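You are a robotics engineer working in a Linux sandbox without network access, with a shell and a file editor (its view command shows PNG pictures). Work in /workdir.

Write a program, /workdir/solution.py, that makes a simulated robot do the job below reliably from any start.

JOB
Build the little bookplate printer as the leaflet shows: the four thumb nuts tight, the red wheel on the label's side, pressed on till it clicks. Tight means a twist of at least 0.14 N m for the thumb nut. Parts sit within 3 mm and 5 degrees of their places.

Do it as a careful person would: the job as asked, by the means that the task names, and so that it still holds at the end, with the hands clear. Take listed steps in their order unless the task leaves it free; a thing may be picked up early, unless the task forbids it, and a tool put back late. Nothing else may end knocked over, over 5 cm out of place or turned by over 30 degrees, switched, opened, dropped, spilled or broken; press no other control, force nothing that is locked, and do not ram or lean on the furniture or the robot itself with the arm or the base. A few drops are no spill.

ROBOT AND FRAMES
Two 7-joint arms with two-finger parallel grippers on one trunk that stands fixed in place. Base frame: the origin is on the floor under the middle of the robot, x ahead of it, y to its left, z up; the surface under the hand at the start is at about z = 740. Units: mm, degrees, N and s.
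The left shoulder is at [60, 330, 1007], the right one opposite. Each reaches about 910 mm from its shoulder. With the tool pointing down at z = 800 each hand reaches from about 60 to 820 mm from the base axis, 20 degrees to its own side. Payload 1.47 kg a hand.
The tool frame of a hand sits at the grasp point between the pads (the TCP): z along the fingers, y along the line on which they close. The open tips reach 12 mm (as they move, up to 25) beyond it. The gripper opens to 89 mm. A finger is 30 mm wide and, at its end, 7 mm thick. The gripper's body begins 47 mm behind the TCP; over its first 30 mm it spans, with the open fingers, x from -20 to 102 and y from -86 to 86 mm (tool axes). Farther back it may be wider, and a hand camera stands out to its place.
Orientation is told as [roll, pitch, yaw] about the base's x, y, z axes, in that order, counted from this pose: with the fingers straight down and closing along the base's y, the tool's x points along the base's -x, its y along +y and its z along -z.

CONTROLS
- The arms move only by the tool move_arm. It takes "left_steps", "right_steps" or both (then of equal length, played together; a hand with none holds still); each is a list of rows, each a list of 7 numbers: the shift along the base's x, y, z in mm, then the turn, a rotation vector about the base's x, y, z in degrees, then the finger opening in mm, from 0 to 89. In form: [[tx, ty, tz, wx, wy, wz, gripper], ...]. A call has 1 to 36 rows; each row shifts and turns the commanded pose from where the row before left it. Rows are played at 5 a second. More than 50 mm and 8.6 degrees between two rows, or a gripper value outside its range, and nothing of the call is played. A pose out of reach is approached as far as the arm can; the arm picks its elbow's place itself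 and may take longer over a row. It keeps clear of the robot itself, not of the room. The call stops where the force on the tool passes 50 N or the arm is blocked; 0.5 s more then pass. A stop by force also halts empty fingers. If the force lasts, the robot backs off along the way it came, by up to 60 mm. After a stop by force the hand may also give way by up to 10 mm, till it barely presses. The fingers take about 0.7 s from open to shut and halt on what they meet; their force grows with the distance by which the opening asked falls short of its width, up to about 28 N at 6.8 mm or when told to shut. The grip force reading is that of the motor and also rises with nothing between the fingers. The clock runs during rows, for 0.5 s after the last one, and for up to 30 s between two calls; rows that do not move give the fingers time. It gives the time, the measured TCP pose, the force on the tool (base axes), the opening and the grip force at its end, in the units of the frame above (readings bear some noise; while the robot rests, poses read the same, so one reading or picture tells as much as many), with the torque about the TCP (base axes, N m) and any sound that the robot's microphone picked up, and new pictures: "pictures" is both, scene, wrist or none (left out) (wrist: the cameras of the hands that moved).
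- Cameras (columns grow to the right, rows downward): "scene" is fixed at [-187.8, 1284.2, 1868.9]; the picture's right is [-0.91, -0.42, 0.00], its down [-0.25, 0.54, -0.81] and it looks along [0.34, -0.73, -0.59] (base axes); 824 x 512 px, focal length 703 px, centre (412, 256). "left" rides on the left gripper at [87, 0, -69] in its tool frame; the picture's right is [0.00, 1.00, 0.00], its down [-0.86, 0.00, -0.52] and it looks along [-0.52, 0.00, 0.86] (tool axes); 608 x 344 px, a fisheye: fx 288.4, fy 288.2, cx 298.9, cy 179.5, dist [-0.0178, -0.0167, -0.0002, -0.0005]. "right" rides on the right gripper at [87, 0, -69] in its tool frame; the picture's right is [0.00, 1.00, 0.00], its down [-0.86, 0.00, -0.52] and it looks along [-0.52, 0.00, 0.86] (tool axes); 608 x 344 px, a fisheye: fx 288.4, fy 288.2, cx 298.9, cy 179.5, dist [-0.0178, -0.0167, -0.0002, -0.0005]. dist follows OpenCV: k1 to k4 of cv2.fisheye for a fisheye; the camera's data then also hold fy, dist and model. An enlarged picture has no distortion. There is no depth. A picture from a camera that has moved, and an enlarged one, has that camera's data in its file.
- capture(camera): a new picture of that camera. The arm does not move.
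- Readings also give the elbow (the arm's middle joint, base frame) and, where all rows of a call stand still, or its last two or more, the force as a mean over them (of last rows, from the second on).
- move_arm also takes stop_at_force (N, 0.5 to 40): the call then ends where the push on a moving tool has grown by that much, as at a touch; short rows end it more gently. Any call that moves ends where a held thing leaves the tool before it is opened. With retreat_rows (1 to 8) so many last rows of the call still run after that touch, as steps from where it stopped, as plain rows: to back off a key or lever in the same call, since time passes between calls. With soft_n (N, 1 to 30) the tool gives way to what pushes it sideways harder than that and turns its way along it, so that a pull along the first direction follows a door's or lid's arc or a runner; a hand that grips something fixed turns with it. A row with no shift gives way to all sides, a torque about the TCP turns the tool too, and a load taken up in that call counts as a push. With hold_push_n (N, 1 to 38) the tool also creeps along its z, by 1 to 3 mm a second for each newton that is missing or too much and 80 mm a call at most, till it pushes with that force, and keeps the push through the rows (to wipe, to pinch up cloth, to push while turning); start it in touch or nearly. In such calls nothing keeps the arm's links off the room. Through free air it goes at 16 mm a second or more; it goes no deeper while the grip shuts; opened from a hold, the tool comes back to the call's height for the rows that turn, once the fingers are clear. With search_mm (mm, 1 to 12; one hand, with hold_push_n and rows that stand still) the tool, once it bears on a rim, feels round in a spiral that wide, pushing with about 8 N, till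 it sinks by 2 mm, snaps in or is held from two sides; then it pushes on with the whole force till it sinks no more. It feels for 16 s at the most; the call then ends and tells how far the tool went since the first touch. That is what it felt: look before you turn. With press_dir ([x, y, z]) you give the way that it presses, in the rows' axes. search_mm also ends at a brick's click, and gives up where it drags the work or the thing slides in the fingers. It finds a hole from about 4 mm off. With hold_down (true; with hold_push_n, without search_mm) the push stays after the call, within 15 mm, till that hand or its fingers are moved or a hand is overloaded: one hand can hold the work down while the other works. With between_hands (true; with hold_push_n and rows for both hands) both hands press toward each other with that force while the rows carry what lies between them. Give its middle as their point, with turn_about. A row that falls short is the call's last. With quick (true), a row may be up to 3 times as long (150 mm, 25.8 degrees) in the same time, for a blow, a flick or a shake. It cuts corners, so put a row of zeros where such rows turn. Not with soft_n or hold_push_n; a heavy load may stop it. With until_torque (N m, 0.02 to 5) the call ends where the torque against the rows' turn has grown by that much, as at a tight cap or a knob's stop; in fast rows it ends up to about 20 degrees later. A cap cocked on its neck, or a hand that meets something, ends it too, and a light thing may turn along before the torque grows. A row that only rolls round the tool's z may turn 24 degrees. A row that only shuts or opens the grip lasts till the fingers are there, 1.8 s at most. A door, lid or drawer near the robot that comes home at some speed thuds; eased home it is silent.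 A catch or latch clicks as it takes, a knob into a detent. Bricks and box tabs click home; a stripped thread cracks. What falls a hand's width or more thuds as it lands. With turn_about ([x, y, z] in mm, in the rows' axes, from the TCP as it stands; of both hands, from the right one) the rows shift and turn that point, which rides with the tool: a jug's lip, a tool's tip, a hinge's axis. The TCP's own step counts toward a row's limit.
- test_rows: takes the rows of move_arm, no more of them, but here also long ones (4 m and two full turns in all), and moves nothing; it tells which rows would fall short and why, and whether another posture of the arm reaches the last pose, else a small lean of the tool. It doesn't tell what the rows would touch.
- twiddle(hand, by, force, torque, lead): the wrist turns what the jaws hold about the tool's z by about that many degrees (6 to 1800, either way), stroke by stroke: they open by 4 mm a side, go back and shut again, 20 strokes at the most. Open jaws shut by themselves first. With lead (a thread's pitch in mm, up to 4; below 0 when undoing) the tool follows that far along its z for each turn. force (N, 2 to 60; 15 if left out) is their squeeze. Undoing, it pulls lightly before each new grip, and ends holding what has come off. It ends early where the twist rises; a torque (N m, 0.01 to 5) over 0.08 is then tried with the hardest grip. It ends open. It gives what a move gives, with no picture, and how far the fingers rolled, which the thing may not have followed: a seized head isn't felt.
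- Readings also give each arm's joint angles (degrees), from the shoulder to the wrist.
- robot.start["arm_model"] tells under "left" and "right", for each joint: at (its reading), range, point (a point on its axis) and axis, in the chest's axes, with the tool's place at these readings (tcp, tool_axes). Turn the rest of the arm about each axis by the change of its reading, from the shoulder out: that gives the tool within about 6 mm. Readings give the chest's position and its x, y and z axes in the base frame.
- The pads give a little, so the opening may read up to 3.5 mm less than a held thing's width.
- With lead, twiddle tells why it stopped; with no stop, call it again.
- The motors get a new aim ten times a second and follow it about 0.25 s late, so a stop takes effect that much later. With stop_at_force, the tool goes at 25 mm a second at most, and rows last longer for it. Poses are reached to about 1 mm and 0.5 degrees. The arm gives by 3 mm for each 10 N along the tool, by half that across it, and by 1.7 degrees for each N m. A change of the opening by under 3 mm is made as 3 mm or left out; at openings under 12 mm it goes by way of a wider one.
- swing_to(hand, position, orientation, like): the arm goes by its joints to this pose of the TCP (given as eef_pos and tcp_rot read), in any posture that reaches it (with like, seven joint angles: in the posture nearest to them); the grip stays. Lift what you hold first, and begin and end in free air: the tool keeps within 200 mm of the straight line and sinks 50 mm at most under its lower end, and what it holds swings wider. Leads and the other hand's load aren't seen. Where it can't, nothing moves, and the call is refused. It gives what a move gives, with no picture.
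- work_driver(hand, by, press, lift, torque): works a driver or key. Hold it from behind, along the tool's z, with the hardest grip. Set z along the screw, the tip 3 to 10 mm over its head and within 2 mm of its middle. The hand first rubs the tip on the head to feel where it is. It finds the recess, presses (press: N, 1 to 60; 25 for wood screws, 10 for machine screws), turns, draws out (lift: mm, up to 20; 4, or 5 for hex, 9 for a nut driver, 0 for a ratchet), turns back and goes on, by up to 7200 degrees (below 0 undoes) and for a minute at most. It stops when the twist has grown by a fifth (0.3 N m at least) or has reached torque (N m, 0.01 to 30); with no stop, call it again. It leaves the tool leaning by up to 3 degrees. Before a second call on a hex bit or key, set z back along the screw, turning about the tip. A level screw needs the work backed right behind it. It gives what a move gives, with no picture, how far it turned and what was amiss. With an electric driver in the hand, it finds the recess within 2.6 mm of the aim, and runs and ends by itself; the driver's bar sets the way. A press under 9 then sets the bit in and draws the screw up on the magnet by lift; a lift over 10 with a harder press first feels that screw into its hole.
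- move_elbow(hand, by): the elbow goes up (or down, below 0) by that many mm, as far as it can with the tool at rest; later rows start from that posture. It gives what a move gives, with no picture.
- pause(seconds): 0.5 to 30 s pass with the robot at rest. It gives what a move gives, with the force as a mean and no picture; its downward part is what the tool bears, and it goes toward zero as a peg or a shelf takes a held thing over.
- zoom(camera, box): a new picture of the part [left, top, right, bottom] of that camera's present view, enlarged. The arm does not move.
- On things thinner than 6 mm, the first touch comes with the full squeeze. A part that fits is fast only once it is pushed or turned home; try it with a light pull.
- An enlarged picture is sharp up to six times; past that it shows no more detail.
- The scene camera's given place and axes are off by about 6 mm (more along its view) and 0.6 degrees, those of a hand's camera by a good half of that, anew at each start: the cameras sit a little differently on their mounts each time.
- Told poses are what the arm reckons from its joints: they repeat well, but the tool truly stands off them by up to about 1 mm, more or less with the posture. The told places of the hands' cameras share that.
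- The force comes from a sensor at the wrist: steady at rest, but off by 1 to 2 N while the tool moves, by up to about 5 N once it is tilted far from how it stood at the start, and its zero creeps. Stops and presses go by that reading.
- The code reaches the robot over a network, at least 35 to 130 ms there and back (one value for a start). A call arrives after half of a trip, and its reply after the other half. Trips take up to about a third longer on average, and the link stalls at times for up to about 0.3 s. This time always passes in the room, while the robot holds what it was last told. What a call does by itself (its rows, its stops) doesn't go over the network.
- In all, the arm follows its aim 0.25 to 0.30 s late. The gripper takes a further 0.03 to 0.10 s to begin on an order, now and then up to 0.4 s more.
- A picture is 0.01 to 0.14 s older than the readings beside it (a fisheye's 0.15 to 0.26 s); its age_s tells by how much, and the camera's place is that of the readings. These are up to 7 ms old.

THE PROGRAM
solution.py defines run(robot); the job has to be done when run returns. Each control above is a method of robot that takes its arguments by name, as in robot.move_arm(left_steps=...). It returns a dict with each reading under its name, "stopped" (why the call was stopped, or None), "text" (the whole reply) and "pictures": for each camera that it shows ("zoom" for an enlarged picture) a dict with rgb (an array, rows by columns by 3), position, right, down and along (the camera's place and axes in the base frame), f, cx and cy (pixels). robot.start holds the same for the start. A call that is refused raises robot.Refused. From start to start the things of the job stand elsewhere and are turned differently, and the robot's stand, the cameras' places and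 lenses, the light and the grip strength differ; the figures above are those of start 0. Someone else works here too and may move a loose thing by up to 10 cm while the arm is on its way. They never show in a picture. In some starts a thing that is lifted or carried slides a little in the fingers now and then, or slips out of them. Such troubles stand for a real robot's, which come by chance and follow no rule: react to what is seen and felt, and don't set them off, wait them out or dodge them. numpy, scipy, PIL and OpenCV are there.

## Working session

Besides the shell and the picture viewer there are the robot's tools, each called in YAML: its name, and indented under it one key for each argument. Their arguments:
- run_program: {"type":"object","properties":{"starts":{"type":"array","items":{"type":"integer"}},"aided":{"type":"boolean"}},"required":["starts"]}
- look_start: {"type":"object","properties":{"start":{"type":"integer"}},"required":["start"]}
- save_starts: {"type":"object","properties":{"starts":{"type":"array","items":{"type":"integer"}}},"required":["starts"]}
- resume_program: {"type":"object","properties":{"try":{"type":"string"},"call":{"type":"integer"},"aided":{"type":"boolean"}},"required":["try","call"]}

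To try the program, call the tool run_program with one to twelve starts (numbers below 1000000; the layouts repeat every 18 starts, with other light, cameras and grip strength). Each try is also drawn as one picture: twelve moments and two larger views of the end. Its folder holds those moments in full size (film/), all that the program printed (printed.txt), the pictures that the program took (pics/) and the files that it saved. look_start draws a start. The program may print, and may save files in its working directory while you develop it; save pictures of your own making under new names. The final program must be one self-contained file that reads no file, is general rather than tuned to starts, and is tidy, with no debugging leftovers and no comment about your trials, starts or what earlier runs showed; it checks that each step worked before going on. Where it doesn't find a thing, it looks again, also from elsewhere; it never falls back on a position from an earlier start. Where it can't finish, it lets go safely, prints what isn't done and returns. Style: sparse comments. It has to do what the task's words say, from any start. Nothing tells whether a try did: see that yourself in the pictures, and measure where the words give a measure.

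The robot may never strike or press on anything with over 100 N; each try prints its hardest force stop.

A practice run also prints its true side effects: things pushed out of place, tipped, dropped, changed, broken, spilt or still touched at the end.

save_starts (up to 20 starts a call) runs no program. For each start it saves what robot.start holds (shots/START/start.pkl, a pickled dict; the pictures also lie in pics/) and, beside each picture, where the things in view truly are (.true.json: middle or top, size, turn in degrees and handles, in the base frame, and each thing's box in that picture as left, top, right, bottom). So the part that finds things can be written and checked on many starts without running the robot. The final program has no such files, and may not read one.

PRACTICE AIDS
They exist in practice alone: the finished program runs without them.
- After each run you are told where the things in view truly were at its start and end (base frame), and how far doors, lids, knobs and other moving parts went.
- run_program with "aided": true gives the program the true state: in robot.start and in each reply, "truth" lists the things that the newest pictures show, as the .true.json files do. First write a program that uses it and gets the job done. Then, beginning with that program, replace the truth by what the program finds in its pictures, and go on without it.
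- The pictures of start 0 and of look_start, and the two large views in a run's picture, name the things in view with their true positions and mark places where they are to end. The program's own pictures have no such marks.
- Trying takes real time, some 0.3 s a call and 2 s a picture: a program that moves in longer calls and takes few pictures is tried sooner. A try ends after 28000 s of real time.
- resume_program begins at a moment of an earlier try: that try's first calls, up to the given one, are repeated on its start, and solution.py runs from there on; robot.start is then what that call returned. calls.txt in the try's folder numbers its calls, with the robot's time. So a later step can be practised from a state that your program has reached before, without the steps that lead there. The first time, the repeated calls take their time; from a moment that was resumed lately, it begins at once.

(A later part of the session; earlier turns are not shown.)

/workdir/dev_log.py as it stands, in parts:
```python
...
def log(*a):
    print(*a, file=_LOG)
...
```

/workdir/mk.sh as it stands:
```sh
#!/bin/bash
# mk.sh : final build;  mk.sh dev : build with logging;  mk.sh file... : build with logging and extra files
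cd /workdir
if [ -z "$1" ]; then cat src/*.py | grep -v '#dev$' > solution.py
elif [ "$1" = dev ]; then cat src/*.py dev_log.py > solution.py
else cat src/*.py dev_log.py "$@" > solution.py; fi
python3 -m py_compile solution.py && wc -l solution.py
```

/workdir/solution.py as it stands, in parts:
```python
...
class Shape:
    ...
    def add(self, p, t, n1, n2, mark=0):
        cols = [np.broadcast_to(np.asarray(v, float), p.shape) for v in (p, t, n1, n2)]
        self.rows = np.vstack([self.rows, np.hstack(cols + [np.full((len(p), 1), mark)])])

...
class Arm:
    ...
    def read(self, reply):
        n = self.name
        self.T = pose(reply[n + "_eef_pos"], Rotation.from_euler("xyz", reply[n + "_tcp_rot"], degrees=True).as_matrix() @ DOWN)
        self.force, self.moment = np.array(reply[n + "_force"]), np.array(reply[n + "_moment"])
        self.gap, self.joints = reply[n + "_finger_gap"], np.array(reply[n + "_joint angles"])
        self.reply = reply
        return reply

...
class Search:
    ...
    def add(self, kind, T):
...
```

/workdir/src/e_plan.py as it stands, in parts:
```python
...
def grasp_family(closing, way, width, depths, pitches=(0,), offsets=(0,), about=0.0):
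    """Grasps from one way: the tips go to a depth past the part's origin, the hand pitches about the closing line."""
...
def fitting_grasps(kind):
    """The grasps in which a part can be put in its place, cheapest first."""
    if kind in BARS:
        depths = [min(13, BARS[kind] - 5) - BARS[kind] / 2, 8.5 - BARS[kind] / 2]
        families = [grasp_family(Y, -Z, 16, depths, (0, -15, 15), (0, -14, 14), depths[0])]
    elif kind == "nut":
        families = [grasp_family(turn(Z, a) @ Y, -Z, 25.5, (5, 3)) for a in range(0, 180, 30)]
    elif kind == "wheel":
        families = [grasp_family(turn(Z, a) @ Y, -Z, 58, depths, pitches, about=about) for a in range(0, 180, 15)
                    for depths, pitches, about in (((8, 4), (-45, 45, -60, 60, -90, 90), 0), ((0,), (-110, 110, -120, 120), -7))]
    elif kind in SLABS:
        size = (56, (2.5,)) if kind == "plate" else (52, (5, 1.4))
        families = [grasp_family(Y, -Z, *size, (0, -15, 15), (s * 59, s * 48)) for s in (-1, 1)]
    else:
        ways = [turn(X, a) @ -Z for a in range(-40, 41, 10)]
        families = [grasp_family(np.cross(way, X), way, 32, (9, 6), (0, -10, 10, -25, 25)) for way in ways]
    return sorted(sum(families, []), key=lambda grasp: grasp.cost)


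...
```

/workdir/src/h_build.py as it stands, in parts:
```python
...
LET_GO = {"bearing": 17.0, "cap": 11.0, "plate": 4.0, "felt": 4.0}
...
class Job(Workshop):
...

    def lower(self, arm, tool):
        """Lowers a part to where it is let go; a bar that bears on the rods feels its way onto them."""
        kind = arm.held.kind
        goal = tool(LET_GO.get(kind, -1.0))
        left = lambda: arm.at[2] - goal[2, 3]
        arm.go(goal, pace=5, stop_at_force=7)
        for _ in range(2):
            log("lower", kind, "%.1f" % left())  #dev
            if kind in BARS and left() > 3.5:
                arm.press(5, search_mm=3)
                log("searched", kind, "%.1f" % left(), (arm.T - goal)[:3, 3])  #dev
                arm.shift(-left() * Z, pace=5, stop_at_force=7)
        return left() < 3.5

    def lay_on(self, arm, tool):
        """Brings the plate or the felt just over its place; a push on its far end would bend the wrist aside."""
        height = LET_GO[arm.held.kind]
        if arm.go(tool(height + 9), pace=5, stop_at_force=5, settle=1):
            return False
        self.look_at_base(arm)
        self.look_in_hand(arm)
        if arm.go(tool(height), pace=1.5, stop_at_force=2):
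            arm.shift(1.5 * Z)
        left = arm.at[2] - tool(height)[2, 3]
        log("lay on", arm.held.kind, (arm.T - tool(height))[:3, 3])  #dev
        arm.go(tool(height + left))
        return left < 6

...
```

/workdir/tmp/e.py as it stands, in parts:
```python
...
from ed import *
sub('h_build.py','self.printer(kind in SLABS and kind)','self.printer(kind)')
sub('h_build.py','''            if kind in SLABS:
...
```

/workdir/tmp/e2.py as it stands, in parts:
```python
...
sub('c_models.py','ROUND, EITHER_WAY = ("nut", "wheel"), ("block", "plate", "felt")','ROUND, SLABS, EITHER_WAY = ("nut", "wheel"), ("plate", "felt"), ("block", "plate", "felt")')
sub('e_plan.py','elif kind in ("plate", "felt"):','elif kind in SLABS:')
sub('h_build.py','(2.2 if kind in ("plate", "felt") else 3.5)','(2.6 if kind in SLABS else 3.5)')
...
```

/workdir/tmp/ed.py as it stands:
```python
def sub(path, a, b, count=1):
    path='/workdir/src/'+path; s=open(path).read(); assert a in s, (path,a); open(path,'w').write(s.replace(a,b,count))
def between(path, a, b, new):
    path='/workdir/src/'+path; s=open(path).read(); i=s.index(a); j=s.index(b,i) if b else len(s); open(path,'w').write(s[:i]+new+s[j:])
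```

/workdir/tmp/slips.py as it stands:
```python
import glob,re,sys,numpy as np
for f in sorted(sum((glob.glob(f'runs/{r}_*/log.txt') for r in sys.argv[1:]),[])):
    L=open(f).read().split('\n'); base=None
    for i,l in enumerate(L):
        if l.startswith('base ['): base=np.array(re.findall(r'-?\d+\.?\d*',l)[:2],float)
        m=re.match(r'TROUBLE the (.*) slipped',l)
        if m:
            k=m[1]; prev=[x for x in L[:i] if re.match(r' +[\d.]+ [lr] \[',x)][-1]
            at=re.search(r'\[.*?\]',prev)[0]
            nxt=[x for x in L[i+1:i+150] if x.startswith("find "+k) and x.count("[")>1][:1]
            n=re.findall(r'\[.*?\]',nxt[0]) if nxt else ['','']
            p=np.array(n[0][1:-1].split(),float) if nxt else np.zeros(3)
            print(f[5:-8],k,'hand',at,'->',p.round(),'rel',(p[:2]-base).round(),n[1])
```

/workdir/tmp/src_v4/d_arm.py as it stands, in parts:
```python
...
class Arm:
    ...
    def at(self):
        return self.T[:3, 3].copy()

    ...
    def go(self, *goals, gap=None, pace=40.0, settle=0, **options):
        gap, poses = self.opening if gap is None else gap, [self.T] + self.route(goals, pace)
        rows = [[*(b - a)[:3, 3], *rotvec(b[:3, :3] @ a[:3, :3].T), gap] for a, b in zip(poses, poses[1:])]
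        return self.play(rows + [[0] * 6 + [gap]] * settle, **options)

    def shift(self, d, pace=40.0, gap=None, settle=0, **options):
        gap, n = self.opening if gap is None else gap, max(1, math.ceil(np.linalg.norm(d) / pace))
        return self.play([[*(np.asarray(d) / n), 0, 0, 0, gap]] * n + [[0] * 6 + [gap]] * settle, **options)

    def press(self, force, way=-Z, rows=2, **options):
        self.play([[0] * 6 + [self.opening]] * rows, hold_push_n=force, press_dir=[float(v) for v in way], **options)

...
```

View /workdir/tmp/a.png

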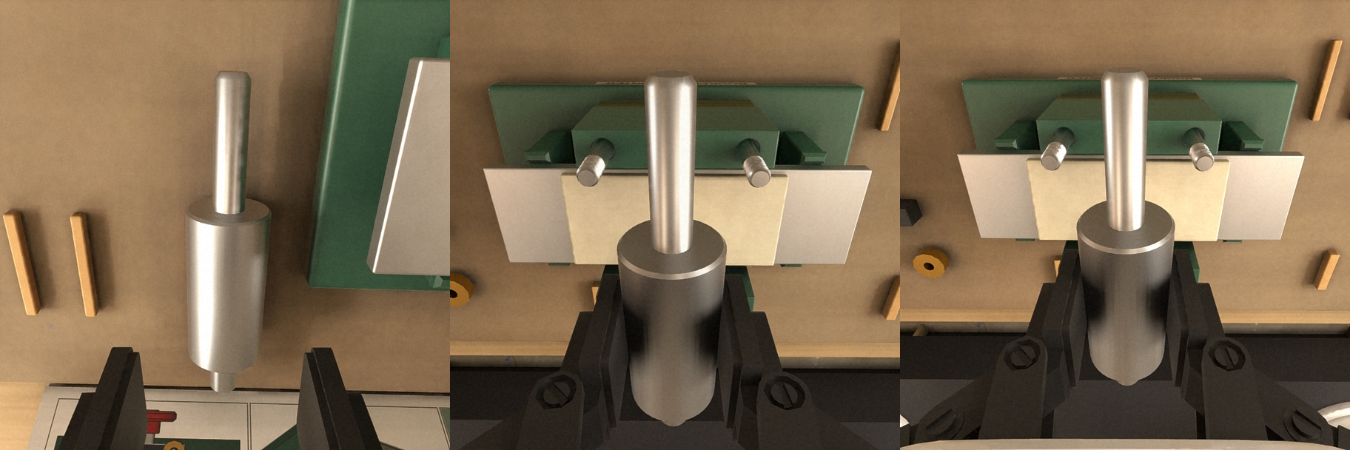

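```bash
cd /workdir && cat > tmp/p1.py <<'EOF'
import sys; sys.path.insert(0,'tmp')
from ed import *
between('h_build.py','''    def lower(self, arm, tool):''','''    def lay_on(''','''    def lower(self, arm, tool):
        """Lowers a part to where it is let go; if it bears on something before that, it feels its way in."""
        goal = tool(LET_GO.get(arm.held.kind, -1.0))
        left = lambda: arm.at[2] - goal[2, 3]
        arm.go(goal, pace=5, stop_at_force=7)
        for _ in range(2):
            log("lower", arm.held.kind, "%.1f" % left())  #dev
            if left() > 4.5:
                arm.press(5, search_mm=3)
                log("searched", arm.held.kind, "%.1f" % left(), (arm.T - goal)[:3, 3])  #dev
                arm.shift(-left() * Z, pace=5, stop_at_force=7)
        return left() < 4.5

''')
sub('e_plan.py','''        size = (56, (2.5,)) if kind == "plate" else (52, (5, 1.4))
        families = [grasp_family(Y, -Z, *size, (0, -15, 15), (s * 59, s * 48)) for s in (-1, 1)]
''','''        width, depths, offset = (56, (2.5,), 63) if kind == "plate" else (52, (5, 1.4), 59)
        families = [grasp_family(Y, -Z, width, depths, (0, -15, 15), (s * offset, s * 48)) for s in (-1, 1)]
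''')
EOF
python3 tmp/p1.py; ./mk.sh dev; grep -h "^searched" runs/03[0-6]*/log.txt | head -20; grep -h "^lay on" runs/03[0-6]*/log.txt | awk '{gsub(/[\[\]]/,"");print $3,$6}' | sort -k1,1 -k2,2n | awk '{printf "%s ", $2}'; grep -h "in hand plate" runs/03[0-6]*/log.txt | awk '{gsub(/[\[\]]/,"");print $8}' | sort -n | tr '\n' ' '
```

```text
1895 solution.py
searched bearing -12.6 [  0.38  -1.66 -12.58]
searched cap -3.2 [ 0.54 -2.99 -3.21]
searched block 1.4 [ 0.9  -1.54  1.38]
searched block 1.2 [-0.3  -0.88  1.21]
searched cap 0.3 [-0.32 -0.49  0.32]
searched cap 0.9 [ 0.43 -0.01  0.9 ]
searched block 2.9 [ 0.45 -0.94  2.92]
searched cap -0.8 [-0.47 -1.37 -0.75]
searched cap 0.5 [-1.08 -0.57  0.54]
searched bearing -12.3 [  0.05   1.27 -12.28]
searched cap -0.1 [ 0.57 -0.8  -0.09]
searched block 1.6 [ 0.93 -2.35  1.56]
searched cap 1.0 [-1.41 -0.99  1.01]
searched block 0.9 [ 0.04 -0.94  0.91]
searched cap -0.2 [-0.5  -0.78 -0.25]
searched block 2.1 [ 0.13 -0.15  2.07]
searched block 1.8 [ 0.37 -0.12  1.8 ]
searched cap -3.6 [-0.18  0.07 -3.57]
searched cap 0.4 [-0.41 -1.25  0.37]
searched bearing -14.2 [ -0.49   1.71 -14.19]
-0.78 -0.59 -0.41 -0.38 -0.38 -0.35 -0.24 -0.2 -0.16 -0.12 -0.09 -0.08 -0.05 -0.03 -0.03 0.04 0.1 0.1 0.1 0.14 0.15 0.2 0.2 0.24 0.28 0.29 0.4 0.41 0.42 0.43 0.43 0.43 0.46 0.55 0.56 0.59 0.64 0.73 0.75 0.82 0.84 1.07 1.37 1.66 1.92 1.94 2.02 2.38 2.4 2.79 2.94 3.26 -0.94 -0.86 -0.67 -0.56 -0.39 -0.38 -0.31 -0.3 -0.3 -0.25 -0.19 -0.16 -0.14 -0.09 -0.08 -0.05 -0. 0. 0.01 0.04 0.05 0.1 0.11 0.15 0.18 0.18 0.24 0.25 0.3 0.32 0.32 0.33 0.33 0.35 0.36 0.41 0.5 0.57 0.57 0.58 0.87 0.97 1.57 1.66 1.72 1.87 1.88 2.5 2.7 3.59 3.8 4.32 6.1 8.42 8.57 8.7 -0.81 -0.6 -0.54 -0.54 -0.49 -0.41 -0.41 -0.39 -0.39 -0.36 -0.32 -0.31 -0.29 -0.29 -0.26 -0.26 -0.23 -0.22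 -0.21 -0.18 -0.18 -0.18 -0.18 -0.17 -0.17 -0.16 -0.16 -0.15 -0.13 -0.13 -0.12 -0.11 -0.11 -0.11 -0.11 -0.11 -0.09 -0.09 -0.08 -0.07 -0.07 -0.06 -0.06 -0.05 -0.05 -0.04 -0.04 -0.03 -0.03 -0.02 -0.02 -0.02 -0.01 -0.01 -0.01 -0. -0. -0. -0. 0.01 0.01 0.01 0.02 0.02 0.02 0.02 0.02 0.02 0.02 0.03 0.03 0.04 0.04 0.04 0.04 0.04 0.04 0.05 0.06 0.06 0.07 0.07 0.07 0.07 0.07 0.07 0.08 0.08 0.08 0.08 0.09 0.1 0.11 0.12 0.13 0.13 0.14 0.16 0.19 0.2 0.22 0.23 0.24 0.26 0.27 0.28 0.29 0.34 0.36 0.37 0.37 0.38 0.41 0.42 0.42 0.45 0.45 0.47 0.49 0.49 0.52 0.53 0.65 0.67 0.7 0.72 0.81 2.01 
```

run_program:
  starts: [7004,7011,7014,7017,7002,7015,7009,7013,7016,7019]

```text
start 7004: the program ran to its end; ended at 1413 s after 432 calls; force stops 0; side effects: none; picture: runs/037_start7004/film.png
truly, at the start (base frame, mm): printer base middle [609.0, -57.0, 805.0], turned 105.0 degrees; lower bearing middle [653.0, 143.0, 760.0], turned -176.0 degrees; lower bearing middle [538.0, 137.0, 760.0], turned 74.0 degrees; side block middle [708.0, 279.0, 772.0], turned 95.0 degrees; side block middle [447.0, 346.0, 772.0], turned 74.0 degrees; bearing cap middle [557.0, 367.0, 756.0], turned -97.0 degrees; bearing cap middle [506.0, 371.0, 756.0], turned -86.0 degrees; short roller middle [650.0, -300.0, 767.0], turned -90.0 degrees; long roller middle [637.0, -225.0, 767.0], turned -90.0 degrees; bed plate middle [495.0, -320.0, 761.0], turned -90.0 degrees; felt pad middle [488.0, -60.0, 759.0], turned -90.0 degrees; thumb nut middle [499.0, 218.0, 755.0], turned -74.0 degrees; thumb nut middle [432.0, 88.0, 751.0], turned -116.0 degrees; thumb nut middle [608.0, 354.0, 755.0], turned -38.0 degrees; thumb nut middle [658.0, 249.0, 755.0], turned 44.0 degrees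; hand wheel middle [626.0, -445.0, 763.0], turned -92.0 degrees
truly, at the end (base frame, mm): printer base middle [594.0, -60.0, 805.0], turned 90.0 degrees; lower bearing middle [637.0, -60.0, 774.0], turned 90.0 degrees; lower bearing middle [551.0, -61.0, 774.0], turned 91.0 degrees; side block middle [637.0, -61.0, 808.0], turned 90.0 degrees; side block middle [551.0, -60.0, 808.0], turned -90.0 degrees; bearing cap middle [551.0, -61.0, 839.0], turned 90.0 degrees; bearing cap middle [638.0, -61.0, 839.0], turned 90.0 degrees; short roller middle [594.0, -60.0, 784.0], turned -90.0 degrees; long roller middle [604.0, -61.0, 830.0], turned 90.0 degrees; bed plate middle [595.0, -60.0, 805.0], turned 90.0 degrees; felt pad middle [594.0, -60.0, 811.0], turned -90.0 degrees; thumb nut middle [637.0, -30.0, 854.0], turned -98.0 degrees; thumb nut middle [638.0, -90.0, 854.0], turned 82.0 degrees; thumb nut middle [552.0, -91.0, 854.0], turned -68.0 degrees; thumb nut middle [551.0, -31.0, 854.0], turned 83.0 degrees; hand wheel middle [670.0, -62.0, 830.0], turned 90.0 degrees
The printer is built.

start 7011: the program ran to its end; ended at 1441 s after 452 calls; force stops 0; side effects: none; picture: runs/037_start7011/film.png
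truly, at the start (base frame, mm): printer base middle [490.0, -35.0, 805.0], turned 89.0 degrees; lower bearing middle [442.0, 334.0, 760.0], turned 100.0 degrees; lower bearing middle [339.0, 410.0, 760.0], turned -34.0 degrees; side block middle [517.0, 387.0, 772.0], turned 73.0 degrees; side block middle [470.0, 175.0, 772.0], turned -90.0 degrees; bearing cap middle [357.0, 88.0, 757.0], turned 180.0 degrees; bearing cap middle [405.0, 175.0, 757.0], turned -90.0 degrees; short roller middle [500.0, -250.0, 767.0], turned -90.0 degrees; long roller middle [487.0, -175.0, 767.0], turned -90.0 degrees; bed plate middle [345.0, -270.0, 761.0], turned -90.0 degrees; felt pad middle [338.0, -10.0, 759.0], turned -90.0 degrees; thumb nut middle [414.0, 257.0, 755.0], turned 99.0 degrees; thumb nut middle [370.0, 270.0, 755.0], turned -21.0 degrees; thumb nut middle [355.0, 135.0, 755.0], turned -146.0 degrees; thumb nut middle [518.0, 175.0, 755.0], turned 23.0 degrees; hand wheel middle [527.0, -431.0, 763.0], turned 133.0 degrees
truly, at the end (base frame, mm): printer base middle [448.0, -36.0, 805.0], turned 91.0 degrees; lower bearing middle [405.0, -37.0, 774.0], turned 91.0 degrees; lower bearing middle [491.0, -35.0, 774.0], turned -89.0 degrees; side block middle [491.0, -36.0, 808.0], turned -90.0 degrees; side block middle [404.0, -37.0, 808.0], turned -89.0 degrees; bearing cap middle [492.0, -36.0, 839.0], turned 91.0 degrees; bearing cap middle [404.0, -37.0, 839.0], turned -89.0 degrees; short roller middle [448.0, -36.0, 784.0], turned -89.0 degrees; long roller middle [458.0, -36.0, 830.0], turned 90.0 degrees; bed plate middle [448.0, -37.0, 805.0], turned -89.0 degrees; felt pad middle [448.0, -37.0, 811.0], turned -89.0 degrees; thumb nut middle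 [491.0, -5.0, 854.0], turned 71.0 degrees; thumb nut middle [405.0, -7.0, 854.0], turned -34.0 degrees; thumb nut middle [405.0, -67.0, 854.0], turned -156.0 degrees; thumb nut middle [491.0, -65.0, 854.0], turned 134.0 degrees; hand wheel middle [523.0, -36.0, 830.0], turned -90.0 degrees
Trouble: the block slipped out of the fingers
Trouble: the fingers missed the nut
The printer is built.

start 7014: the program ran to its end; ended at 1405 s after 439 calls; force stops 0; side effects: none; picture: runs/037_start7014/film.png
truly, at the start (base frame, mm): printer base middle [685.0, 40.0, 805.0], turned -90.0 degrees; lower bearing middle [740.0, 283.0, 760.0], turned 108.0 degrees; lower bearing middle [725.0, 403.0, 760.0], turned 173.0 degrees; side block middle [519.0, 332.0, 772.0], turned 172.0 degrees; side block middle [571.0, 135.0, 772.0], turned 158.0 degrees; bearing cap middle [658.0, 394.0, 757.0], turned -94.0 degrees; bearing cap middle [528.0, 482.0, 754.0], turned 151.0 degrees; short roller middle [700.0, -200.0, 767.0], turned -90.0 degrees; long roller middle [687.0, -125.0, 767.0], turned -90.0 degrees; bed plate middle [545.0, -220.0, 761.0], turned -90.0 degrees; felt pad middle [538.0, 40.0, 759.0], turned -90.0 degrees; thumb nut middle [625.0, 280.0, 755.0], turned 16.0 degrees; thumb nut middle [629.0, 192.0, 755.0], turned 2.0 degrees; thumb nut middle [672.0, 242.0, 755.0], turned -124.0 degrees; thumb nut middle [540.0, 424.0, 755.0], turned 179.0 degrees; hand wheel middle [713.0, -263.0, 763.0], turned -168.0 degrees
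truly, at the end (base frame, mm): printer base middle [646.0, 56.0, 805.0], turned -90.0 degrees; lower bearing middle [689.0, 56.0, 774.0], turned -90.0 degrees; lower bearing middle [604.0, 56.0, 774.0], turned 90.0 degrees; side block middle [604.0, 56.0, 808.0], turned 90.0 degrees; side block middle [690.0, 56.0, 808.0], turned 90.0 degrees; bearing cap middle [690.0, 56.0, 839.0], turned 90.0 degrees; bearing cap middle [603.0, 56.0, 839.0], turned 90.0 degrees; short roller middle [647.0, 56.0, 784.0], turned -90.0 degrees; long roller middle [636.0, 56.0, 830.0], turned -90.0 degrees; bed plate middle [647.0, 57.0, 805.0], turned -90.0 degrees; felt pad middle [646.0, 56.0, 811.0], turned -90.0 degrees; thumb nut middle [689.0, 86.0, 854.0], turned 9.0 degrees; thumb nut middle [603.0, 86.0, 854.0], turned -104.0 degrees; thumb nut middle [603.0, 26.0, 854.0], turned -155.0 degrees; thumb nut middle [689.0, 26.0, 854.0], turned 121.0 degrees; hand wheel middle [571.0, 57.0, 830.0], turned 90.0 degrees
Trouble: the fingers missed the nut
The printer is built.

start 7017: the program ran to its end; ended at 1571 s after 499 calls; force stops 0; side effects: none; picture: runs/037_start7017/film.png
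truly, at the start (base frame, mm): printer base middle [685.0, -60.0, 805.0], turned -90.0 degrees; lower bearing middle [735.0, 125.0, 760.0], turned -90.0 degrees; lower bearing middle [621.0, 178.0, 760.0], turned -63.0 degrees; side block middle [712.0, 234.0, 772.0], turned -137.0 degrees; side block middle [670.0, 125.0, 772.0], turned -90.0 degrees; bearing cap middle [529.0, 258.0, 757.0], turned 86.0 degrees; bearing cap middle [628.0, 345.0, 757.0], turned -104.0 degrees; short roller middle [700.0, -300.0, 767.0], turned -90.0 degrees; long roller middle [687.0, -225.0, 767.0], turned -90.0 degrees; bed plate middle [545.0, -320.0, 761.0], turned -90.0 degrees; felt pad middle [538.0, -60.0, 759.0], turned -90.0 degrees; thumb nut middle [695.0, 344.0, 755.0], turned -19.0 degrees; thumb nut middle [525.0, 352.0, 755.0], turned -111.0 degrees; thumb nut middle [622.0, 104.0, 755.0], turned -3.0 degrees; thumb nut middle [577.0, 336.0, 755.0], turned 53.0 degrees; hand wheel middle [663.0, -399.0, 763.0], turned -44.0 degrees
truly, at the end (base frame, mm): printer base middle [644.0, -67.0, 805.0], turned -90.0 degrees; lower bearing middle [601.0, -66.0, 774.0], turned -90.0 degrees; lower bearing middle [686.0, -67.0, 774.0], turned 90.0 degrees; side block middle [687.0, -68.0, 808.0], turned 90.0 degrees; side block middle [601.0, -67.0, 808.0], turned -90.0 degrees; bearing cap middle [687.0, -68.0, 839.0], turned 90.0 degrees; bearing cap middle [600.0, -68.0, 839.0], turned 90.0 degrees; short roller middle [645.0, -67.0, 784.0], turned -90.0 degrees; long roller middle [634.0, -68.0, 830.0], turned -90.0 degrees; bed plate middle [643.0, -66.0, 805.0], turned 89.0 degrees; felt pad middle [644.0, -67.0, 811.0], turned -90.0 degrees; thumb nut middle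 [687.0, -97.0, 854.0], turned -9.0 degrees; thumb nut middle [601.0, -37.0, 854.0], turned -142.0 degrees; thumb nut middle [687.0, -37.0, 854.0], turned -18.0 degrees; thumb nut middle [601.0, -97.0, 854.0], turned 27.0 degrees; hand wheel middle [569.0, -68.0, 830.0], turned -90.0 degrees
Trouble: the nut slipped out of the fingers
Trouble: the wheel slipped out of the fingers
The printer is built.

start 7002: the program ran to its end; ended at 1206 s after 334 calls; force stops 0; side effects: none; picture: runs/037_start7002/film.png
truly, at the start (base frame, mm): printer base middle [535.0, -60.0, 805.0], turned -90.0 degrees; lower bearing middle [535.0, 78.0, 760.0], turned -171.0 degrees; lower bearing middle [446.0, 288.0, 760.0], turned -40.0 degrees; side block middle [585.0, 245.0, 772.0], turned -90.0 degrees; side block middle [383.0, 89.0, 772.0], turned 55.0 degrees; bearing cap middle [398.0, 392.0, 748.0], turned -1.0 degrees; bearing cap middle [504.0, 150.0, 757.0], turned -45.0 degrees; short roller middle [550.0, -300.0, 767.0], turned -90.0 degrees; long roller middle [537.0, -225.0, 767.0], turned -90.0 degrees; bed plate middle [395.0, -320.0, 761.0], turned -90.0 degrees; felt pad middle [388.0, -60.0, 759.0], turned -90.0 degrees; thumb nut middle [441.0, 48.0, 755.0], turned -90.0 degrees; thumb nut middle [353.0, 168.0, 755.0], turned -169.0 degrees; thumb nut middle [332.0, 295.0, 750.0], turned -38.0 degrees; thumb nut middle [575.0, 338.0, 755.0], turned 65.0 degrees; hand wheel middle [600.0, -422.0, 763.0], turned 67.0 degrees
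truly, at the end (base frame, mm): printer base middle [536.0, -60.0, 805.0], turned -90.0 degrees; lower bearing middle [579.0, -60.0, 774.0], turned 90.0 degrees; lower bearing middle [493.0, -59.0, 774.0], turned -90.0 degrees; side block middle [493.0, -59.0, 808.0], turned -90.0 degrees; side block middle [579.0, -60.0, 808.0], turned 90.0 degrees; bearing cap middle [493.0, -59.0, 839.0], turned -90.0 degrees; bearing cap middle [579.0, -60.0, 839.0], turned -90.0 degrees; short roller middle [537.0, -59.0, 784.0], turned -90.0 degrees; long roller middle [526.0, -59.0, 830.0], turned -90.0 degrees; bed plate middle [536.0, -60.0, 805.0], turned -90.0 degrees; felt pad middle [536.0, -59.0, 811.0], turned -90.0 degrees; thumb nut middle [493.0, -90.0, 854.0], turned -105.0 degrees; thumb nut middle [579.0, -30.0, 854.0], turned -169.0 degrees; thumb nut middle [493.0, -30.0, 854.0], turned -143.0 degrees; thumb nut middle [579.0, -90.0, 854.0], turned -115.0 degrees; hand wheel middle [461.0, -59.0, 830.0], turned 90.0 degrees
The printer is built.

start 7015: the program ran to its end; ended at 1213 s after 349 calls; force stops 0; side effects: none; picture: runs/037_start7015/film.png
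truly, at the start (base frame, mm): printer base middle [585.0, 90.0, 805.0], turned -90.0 degrees; lower bearing middle [385.0, 443.0, 759.0], turned 116.0 degrees; lower bearing middle [530.0, 517.0, 760.0], turned 175.0 degrees; side block middle [571.0, 464.0, 772.0], turned -180.0 degrees; side block middle [462.0, 183.0, 772.0], turned 18.0 degrees; bearing cap middle [568.0, 341.0, 757.0], turned -5.0 degrees; bearing cap middle [459.0, 373.0, 757.0], turned 102.0 degrees; short roller middle [600.0, -150.0, 767.0], turned -90.0 degrees; long roller middle [587.0, -75.0, 767.0], turned -90.0 degrees; bed plate middle [445.0, -170.0, 761.0], turned -90.0 degrees; felt pad middle [438.0, 90.0, 759.0], turned -90.0 degrees; thumb nut middle [403.0, 348.0, 755.0], turned -46.0 degrees; thumb nut middle [623.0, 412.0, 755.0], turned -131.0 degrees; thumb nut middle [428.0, 529.0, 748.0], turned -104.0 degrees; thumb nut middle [461.0, 289.0, 755.0], turned 125.0 degrees; hand wheel middle [665.0, -228.0, 763.0], turned 53.0 degrees
truly, at the end (base frame, mm): printer base middle [586.0, 90.0, 805.0], turned -90.0 degrees; lower bearing middle [543.0, 90.0, 774.0], turned 90.0 degrees; lower bearing middle [629.0, 90.0, 774.0], turned 90.0 degrees; side block middle [629.0, 91.0, 808.0], turned 90.0 degrees; side block middle [542.0, 91.0, 808.0], turned 90.0 degrees; bearing cap middle [629.0, 91.0, 839.0], turned -90.0 degrees; bearing cap middle [543.0, 91.0, 839.0], turned 89.0 degrees; short roller middle [587.0, 91.0, 784.0], turned -90.0 degrees; long roller middle [576.0, 91.0, 830.0], turned -91.0 degrees; bed plate middle [585.0, 90.0, 805.0], turned -90.0 degrees; felt pad middle [585.0, 91.0, 811.0], turned -90.0 degrees; thumb nut middle [629.0, 120.0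, 854.0], turned -60.0 degrees; thumb nut middle [628.0, 60.0, 854.0], turned 63.0 degrees; thumb nut middle [543.0, 121.0, 854.0], turned 177.0 degrees; thumb nut middle [542.0, 61.0, 854.0], turned 94.0 degrees; hand wheel middle [510.0, 92.0, 830.0], turned 89.0 degrees
The printer is built.

start 7009: the program ran to its end; ended at 1237 s after 332 calls; force stops 0; side effects: none; picture: runs/037_start7009/film.png
truly, at the start (base frame, mm): printer base middle [585.0, -60.0, 805.0], turned -90.0 degrees; lower bearing middle [635.0, 125.0, 760.0], turned -90.0 degrees; lower bearing middle [480.0, 100.0, 760.0], turned 45.0 degrees; side block middle [622.0, 284.0, 772.0], turned 55.0 degrees; side block middle [596.0, 109.0, 772.0], turned -77.0 degrees; bearing cap middle [545.0, 194.0, 757.0], turned 84.0 degrees; bearing cap middle [376.0, 252.0, 748.0], turned 87.0 degrees; short roller middle [600.0, -300.0, 767.0], turned -90.0 degrees; long roller middle [587.0, -225.0, 767.0], turned -90.0 degrees; bed plate middle [445.0, -320.0, 761.0], turned -90.0 degrees; felt pad middle [438.0, -60.0, 759.0], turned -90.0 degrees; thumb nut middle [540.0, 295.0, 755.0], turned -83.0 degrees; thumb nut middle [477.0, 206.0, 755.0], turned -42.0 degrees; thumb nut middle [489.0, 330.0, 755.0], turned -63.0 degrees; thumb nut middle [401.0, 112.0, 755.0], turned -22.0 degrees; hand wheel middle [526.0, -432.0, 763.0], turned -156.0 degrees
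truly, at the end (base frame, mm): printer base middle [585.0, -60.0, 805.0], turned -90.0 degrees; lower bearing middle [542.0, -60.0, 774.0], turned -91.0 degrees; lower bearing middle [629.0, -60.0, 774.0], turned 90.0 degrees; side block middle [629.0, -60.0, 808.0], turned -90.0 degrees; side block middle [543.0, -60.0, 808.0], turned -90.0 degrees; bearing cap middle [629.0, -60.0, 839.0], turned 90.0 degrees; bearing cap middle [543.0, -60.0, 839.0], turned -90.0 degrees; short roller middle [587.0, -59.0, 784.0], turned -90.0 degrees; long roller middle [575.0, -59.0, 830.0], turned -90.0 degrees; bed plate middle [585.0, -60.0, 805.0], turned 90.0 degrees; felt pad middle [586.0, -60.0, 811.0], turned -90.0 degrees; thumb nut middle [542.0, -90.0, 854.0], turned -113.0 degrees; thumb nut middle [628.0, -90.0, 854.0], turned -87.0 degrees; thumb nut middle [542.0, -30.0, 854.0], turned -98.0 degrees; thumb nut middle [628.0, -30.0, 854.0], turned -52.0 degrees; hand wheel middle [510.0, -59.0, 830.0], turned -90.0 degrees
The printer is built.

start 7013: the program ran to its end; ended at 1255 s after 377 calls; force stops 0; side effects: none; picture: runs/037_start7013/film.png
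truly, at the start (base frame, mm): printer base middle [585.0, -10.0, 805.0], turned -90.0 degrees; lower bearing middle [484.0, 239.0, 760.0], turned -43.0 degrees; lower bearing middle [547.0, 399.0, 760.0], turned 155.0 degrees; side block middle [601.0, 309.0, 772.0], turned -76.0 degrees; side block middle [555.0, 169.0, 772.0], turned -79.0 degrees; bearing cap middle [451.0, 307.0, 757.0], turned -8.0 degrees; bearing cap middle [373.0, 233.0, 748.0], turned 93.0 degrees; short roller middle [600.0, -250.0, 767.0], turned -90.0 degrees; long roller middle [587.0, -175.0, 767.0], turned -90.0 degrees; bed plate middle [445.0, -270.0, 761.0], turned -90.0 degrees; felt pad middle [438.0, -10.0, 759.0], turned -90.0 degrees; thumb nut middle [403.0, 353.0, 755.0], turned 177.0 degrees; thumb nut middle [448.0, 102.0, 755.0], turned -160.0 degrees; thumb nut middle [378.0, 115.0, 752.0], turned -95.0 degrees; thumb nut middle [528.0, 309.0, 755.0], turned -31.0 degrees; hand wheel middle [602.0, -422.0, 763.0], turned 92.0 degrees
truly, at the end (base frame, mm): printer base middle [586.0, -10.0, 805.0], turned -90.0 degrees; lower bearing middle [628.0, -10.0, 774.0], turned -90.0 degrees; lower bearing middle [543.0, -10.0, 774.0], turned 90.0 degrees; side block middle [542.0, -10.0, 808.0], turned -90.0 degrees; side block middle [629.0, -9.0, 808.0], turned -90.0 degrees; bearing cap middle [629.0, -9.0, 839.0], turned -90.0 degrees; bearing cap middle [543.0, -10.0, 839.0], turned 90.0 degrees; short roller middle [586.0, -10.0, 784.0], turned -90.0 degrees; long roller middle [576.0, -9.0, 830.0], turned -90.0 degrees; bed plate middle [585.0, -9.0, 805.0], turned -90.0 degrees; felt pad middle [586.0, -10.0, 811.0], turned -90.0 degrees; thumb nut middle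 [543.0, -39.0, 854.0], turned 140.0 degrees; thumb nut middle [629.0, -40.0, 854.0], turned -176.0 degrees; thumb nut middle [543.0, 21.0, 854.0], turned 88.0 degrees; thumb nut middle [629.0, 20.0, 854.0], turned -54.0 degrees; hand wheel middle [510.0, -9.0, 830.0], turned -90.0 degrees
Trouble: the cap slipped out of the fingers
The printer is built.

start 7016: the program ran to its end; ended at 1381 s after 412 calls; force stops 0; side effects: none; picture: runs/037_start7016/film.png
truly, at the start (base frame, mm): printer base middle [585.0, 40.0, 805.0], turned -90.0 degrees; lower bearing middle [535.0, 360.0, 760.0], turned 94.0 degrees; lower bearing middle [396.0, 391.0, 760.0], turned -86.0 degrees; side block middle [530.0, 268.0, 772.0], turned -44.0 degrees; side block middle [598.0, 299.0, 772.0], turned -80.0 degrees; bearing cap middle [574.0, 456.0, 757.0], turned -85.0 degrees; bearing cap middle [488.0, 151.0, 757.0], turned -86.0 degrees; short roller middle [600.0, -200.0, 767.0], turned -90.0 degrees; long roller middle [587.0, -125.0, 767.0], turned -90.0 degrees; bed plate middle [445.0, -220.0, 761.0], turned -90.0 degrees; felt pad middle [438.0, 40.0, 759.0], turned -90.0 degrees; thumb nut middle [635.0, 225.0, 755.0], turned -61.0 degrees; thumb nut middle [441.0, 167.0, 755.0], turned -76.0 degrees; thumb nut middle [374.0, 274.0, 746.0], turned -177.0 degrees; thumb nut middle [382.0, 196.0, 751.0], turned -65.0 degrees; hand wheel middle [617.0, -382.0, 763.0], turned 163.0 degrees
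truly, at the end (base frame, mm): printer base middle [585.0, 40.0, 805.0], turned -90.0 degrees; lower bearing middle [542.0, 40.0, 774.0], turned -90.0 degrees; lower bearing middle [628.0, 40.0, 774.0], turned 90.0 degrees; side block middle [629.0, 40.0, 808.0], turned -90.0 degrees; side block middle [543.0, 40.0, 808.0], turned -90.0 degrees; bearing cap middle [542.0, 40.0, 839.0], turned 90.0 degrees; bearing cap middle [629.0, 40.0, 839.0], turned -90.0 degrees; short roller middle [585.0, 40.0, 784.0], turned -90.0 degrees; long roller middle [576.0, 40.0, 830.0], turned -90.0 degrees; bed plate middle [585.0, 40.0, 805.0], turned -90.0 degrees; felt pad middle [585.0, 40.0, 811.0], turned -89.0 degrees; thumb nut middle [542.0, 10.0, 854.0], turned 61.0 degrees; thumb nut middle [628.0, 70.0, 854.0], turned -61.0 degrees; thumb nut middle [628.0, 10.0, 854.0], turned 64.0 degrees; thumb nut middle [542.0, 70.0, 854.0], turned 141.0 degrees; hand wheel middle [510.0, 40.0, 830.0], turned -90.0 degrees
Trouble: the cap slipped out of the fingers
Trouble: the cap slipped out of the fingers
The printer is built.

start 7019: the program ran to its end; ended at 1491 s after 462 calls; force stops 0; side effects: none; picture: runs/037_start7019/film.png
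truly, at the start (base frame, mm): printer base middle [635.0, 90.0, 805.0], turned -90.0 degrees; lower bearing middle [685.0, 275.0, 760.0], turned -90.0 degrees; lower bearing middle [508.0, 423.0, 760.0], turned 163.0 degrees; side block middle [685.0, 395.0, 772.0], turned -90.0 degrees; side block middle [648.0, 300.0, 772.0], turned -90.0 degrees; bearing cap middle [621.0, 412.0, 757.0], turned -168.0 degrees; bearing cap middle [587.0, 309.0, 757.0], turned -95.0 degrees; short roller middle [650.0, -150.0, 767.0], turned -90.0 degrees; long roller middle [637.0, -75.0, 767.0], turned -90.0 degrees; bed plate middle [495.0, -170.0, 761.0], turned -90.0 degrees; felt pad middle [488.0, 90.0, 759.0], turned -90.0 degrees; thumb nut middle [503.0, 310.0, 755.0], turned -140.0 degrees; thumb nut middle [429.0, 430.0, 748.0], turned -138.0 degrees; thumb nut middle [511.0, 476.0, 755.0], turned -4.0 degrees; thumb nut middle [443.0, 299.0, 755.0], turned 139.0 degrees; hand wheel middle [685.0, -308.0, 763.0], turned 84.0 degrees
truly, at the end (base frame, mm): printer base middle [636.0, 91.0, 805.0], turned -90.0 degrees; lower bearing middle [593.0, 91.0, 774.0], turned 90.0 degrees; lower bearing middle [679.0, 90.0, 774.0], turned 89.0 degrees; side block middle [593.0, 91.0, 808.0], turned 89.0 degrees; side block middle [680.0, 91.0, 808.0], turned 90.0 degrees; bearing cap middle [680.0, 91.0, 839.0], turned 90.0 degrees; bearing cap middle [593.0, 91.0, 839.0], turned 89.0 degrees; short roller middle [637.0, 91.0, 784.0], turned -91.0 degrees; long roller middle [626.0, 91.0, 830.0], turned -90.0 degrees; bed plate middle [636.0, 90.0, 805.0], turned -90.0 degrees; felt pad middle [636.0, 91.0, 811.0], turned -90.0 degrees; thumb nut middle [679.0, 120.0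, 854.0], turned 97.0 degrees; thumb nut middle [593.0, 121.0, 854.0], turned -150.0 degrees; thumb nut middle [679.0, 60.0, 854.0], turned -47.0 degrees; thumb nut middle [593.0, 61.0, 854.0], turned 109.0 degrees; hand wheel middle [561.0, 92.0, 830.0], turned -90.0 degrees
Trouble: the block slipped out of the fingers
Trouble: the block slipped out of the fingers
Trouble: the nut slipped out of the fingers
Trouble: the wheel is not where it was
The printer is built.
```

```bash
cd /workdir && cp -r src tmp/src_v5 && ./mk.sh && python3 - <<'EOF'
import ast,re,collections
s=open('/workdir/solution.py').read(); t=ast.parse(s)
names=collections.Counter(re.findall(r'[A-Za-z_]\w*',s))
defs=set()
for n in ast.walk(t):
    if isinstance(n,(ast.FunctionDef,ast.ClassDef)): defs.add(n.name)
    if isinstance(n,ast.Name) and isinstance(n.ctx,ast.Store): defs.add(n.id)
    if isinstance(n,ast.Attribute) and isinstance(n.ctx,ast.Store): defs.add(n.attr)
    if isinstance(n,ast.arg): defs.add(n.arg)
print('used once:',sorted(d for d in defs if names[d]<2))
loads={n.attr for n in ast.walk(t) if isinstance(n,ast.Attribute) and isinstance(n.ctx,ast.Load)}
print('attrs never read:',sorted({n.attr for n in ast.walk(t) if isinstance(n,ast.Attribute) and isinstance(n.ctx,ast.Store)}-loads))
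for f in ast.walk(t):
    if isinstance(f,ast.FunctionDef):
        st={n.id for n in ast.walk(f) if isinstance(n,ast.Name) and isinstance(n.ctx,ast.Store)}|{a.arg for a in f.args.args}
        ld={n.id for n in ast.walk(f) if isinstance(n,ast.Name) and isinstance(n.ctx,ast.Load)}
        if st-ld-{'_','self'}: print(f.name,st-ld-{'_','self'})
print('long lines',sum(len(l)>130 for l in s.split('\n')), max(map(len,s.split('\n'))))
EOF
grep -n "log(\|save_state\|#dev\|open(\|pickle\|truth" solution.py; grep -n "#" solution.py | cut -c1-170; python3 tmp/slips.py 037; python3 tmp/slips.py 036
```

```text
1814 solution.py
used once: ['moment', 'on_plane', 'run']
attrs never read: ['force', 'moment']
long lines 7 142
200:        tones = np.log(self.smooth) @ TONES
811:    logs = np.log(view.smooth - 6)
880:    shape, light = SHAPES["mat"], [np.log(view.smooth.sum(2)) for view in views]
1517:                    redness.append(np.median(np.log(colours[:, 0] / colours[:, 1])))
63:# ---------------------------------------------------------------- edge models and their fitting
287:# ---------------------------------------------------------------- the gripper and the parts
418:# ---------------------------------------------------------------- arms
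613:# ---------------------------------------------------------------- clearances and grasps
758:# How far from standing upright, and from lying on its side, a part may be let go and still tip that way.
762:# ---------------------------------------------------------------- finding things
765:# The share of its edges from which a part counts as surely seen.
771:# How each kind can lie on a flat top, with the height of its origin.
776:# The heights of the battens and cradles that some parts are laid out on.
778:# Other ways round that look much the same.
1086:# ---------------------------------------------------------------- looking, moving and handling
1438:# ---------------------------------------------------------------- the leaflet's steps
1449:# How far above its place a part is let go, because the hand has no room further down.
1451:# The twist that the nuts are given, and the pitch and the length of their thread.
1453:# How far from its shoulder a hand can stand upright over a rod, and how far the base may be drawn.
037_start7011 block hand [503.9 184.6 845.3] -> [506. 230. 772.] rel [ 57. 266.] [-0.  0.  1.]
037_start7013 cap hand [541.8 148.3 857.5] -> [520. 182. 757.] rel [-66. 192.] [ 0. -0.  1.]
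037_start7016 cap hand [557.8 239.1 807.4] -> [560. 277. 757.] rel [-24. 237.] [ 0. -0.  1.]
037_start7016 cap hand [552.5 175.8 857.1] -> [553. 192. 757.] rel [-31. 152.] [-0. -0.  1.]
037_start7017 nut hand [577.1 336.  796.9] -> [577. 337. 758.] rel [-67. 405.] [-0.  0.  1.]
037_start7017 wheel hand [526.1 -63.  839.3] -> [564. -66. 773.] rel [-79.   1.] [-0.7   0.    0.71]
037_start7019 block hand [648.7 299.3 835.9] -> [647. 302. 772.] rel [ 11. 212.] [0. 0. 1.]
037_start7019 block hand [648.3 299.5 829.9] -> [649. 302. 772.] rel [ 12. 212.] [-0.  0.  1.]
037_start7019 nut hand [624.2 178.8 881.8] -> [591. 212. 758.] rel [-44. 122.] [0. 0. 1.]
036_start6016 plate hand [477.6 339.3 810.4] -> [477. 316. 753.] rel [ -3. 242.] [ 0. -0.  1.]
036_start6016 nut hand [462.2 326.2 805. ] -> [474. 386. 758.] rel [ -5. 312.] [-0.  0.  1.]
036_start6016 nut hand [450.8 220.8 856.1] -> [455. 259. 758.] rel [-24. 184.] [-0.  0.  1.]
036_start6017 nut hand [523.6  86.2 864.6] -> [497. 112. 758.] rel [-138.   72.] [-0.  0.  1.]
036_start6017 nut hand [421.2 266.9 796.4] -> [427. 266. 748.] rel [-209.  227.] [-0. -0.  1.]
036_start6018 nut hand [580.3   5.1 900.9] -> [595.  27. 760.] rel [ 49. 117.] [-0.61  0.    0.79]
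036_start6020 bearing hand [387.8 465.  815.5] -> [386. 466. 760.] rel [-116.  437.] [-0.  0.  1.]
036_start6023 cap hand [373.2 232.9 804.8] -> [372. 233. 748.] rel [-213.  242.] [-0.  0.  1.]
```

```bash
cd /workdir && cat mk.sh && grep -n "on_plane" -r src && grep -n "self.force\|self.moment\|\.force\b\|\.moment\b" -r src *.py | grep -v solution.py | head -20; wc -l solution.py; awk 'length>130{print FILENAME": "FNR": "length}' src/*.py
```

```text
#!/bin/bash
# mk.sh : final build;  mk.sh dev : build with logging;  mk.sh file... : build with logging and extra files
cd /workdir
if [ -z "$1" ]; then cat src/*.py | grep -v '#dev$' > solution.py
elif [ "$1" = dev ]; then cat src/*.py dev_log.py > solution.py
else cat src/*.py dev_log.py "$@" > solution.py; fi
python3 -m py_compile solution.py && wc -l solution.py
src/b_vision.py:115:    def on_plane(self, uv, z):
src/d_arm.py:37:        self.force, self.moment = np.array(reply[n + "_force"]), np.array(reply[n + "_moment"])
dev_log.py:28:    log("   ", reply["clock"], self.name[0], self.at, "yaw %.1f" % y, t[:2], "F", self.force, "M", self.moment, "gap", self.gap, "q", self.joints.round().astype(int), " | ".join(extra)[:260])
1814 solution.py
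src/e_plan.py: 127: 133
src/e_plan.py: 135: 142
src/f_find.py: 73: 139
src/f_find.py: 327: 211
src/g_job.py: 277: 140
src/g_job.py: 328: 300
src/g_job.py: 349: 133
src/h_build.py: 80: 136
src/h_build.py: 166: 211
src/h_build.py: 216: 135
```

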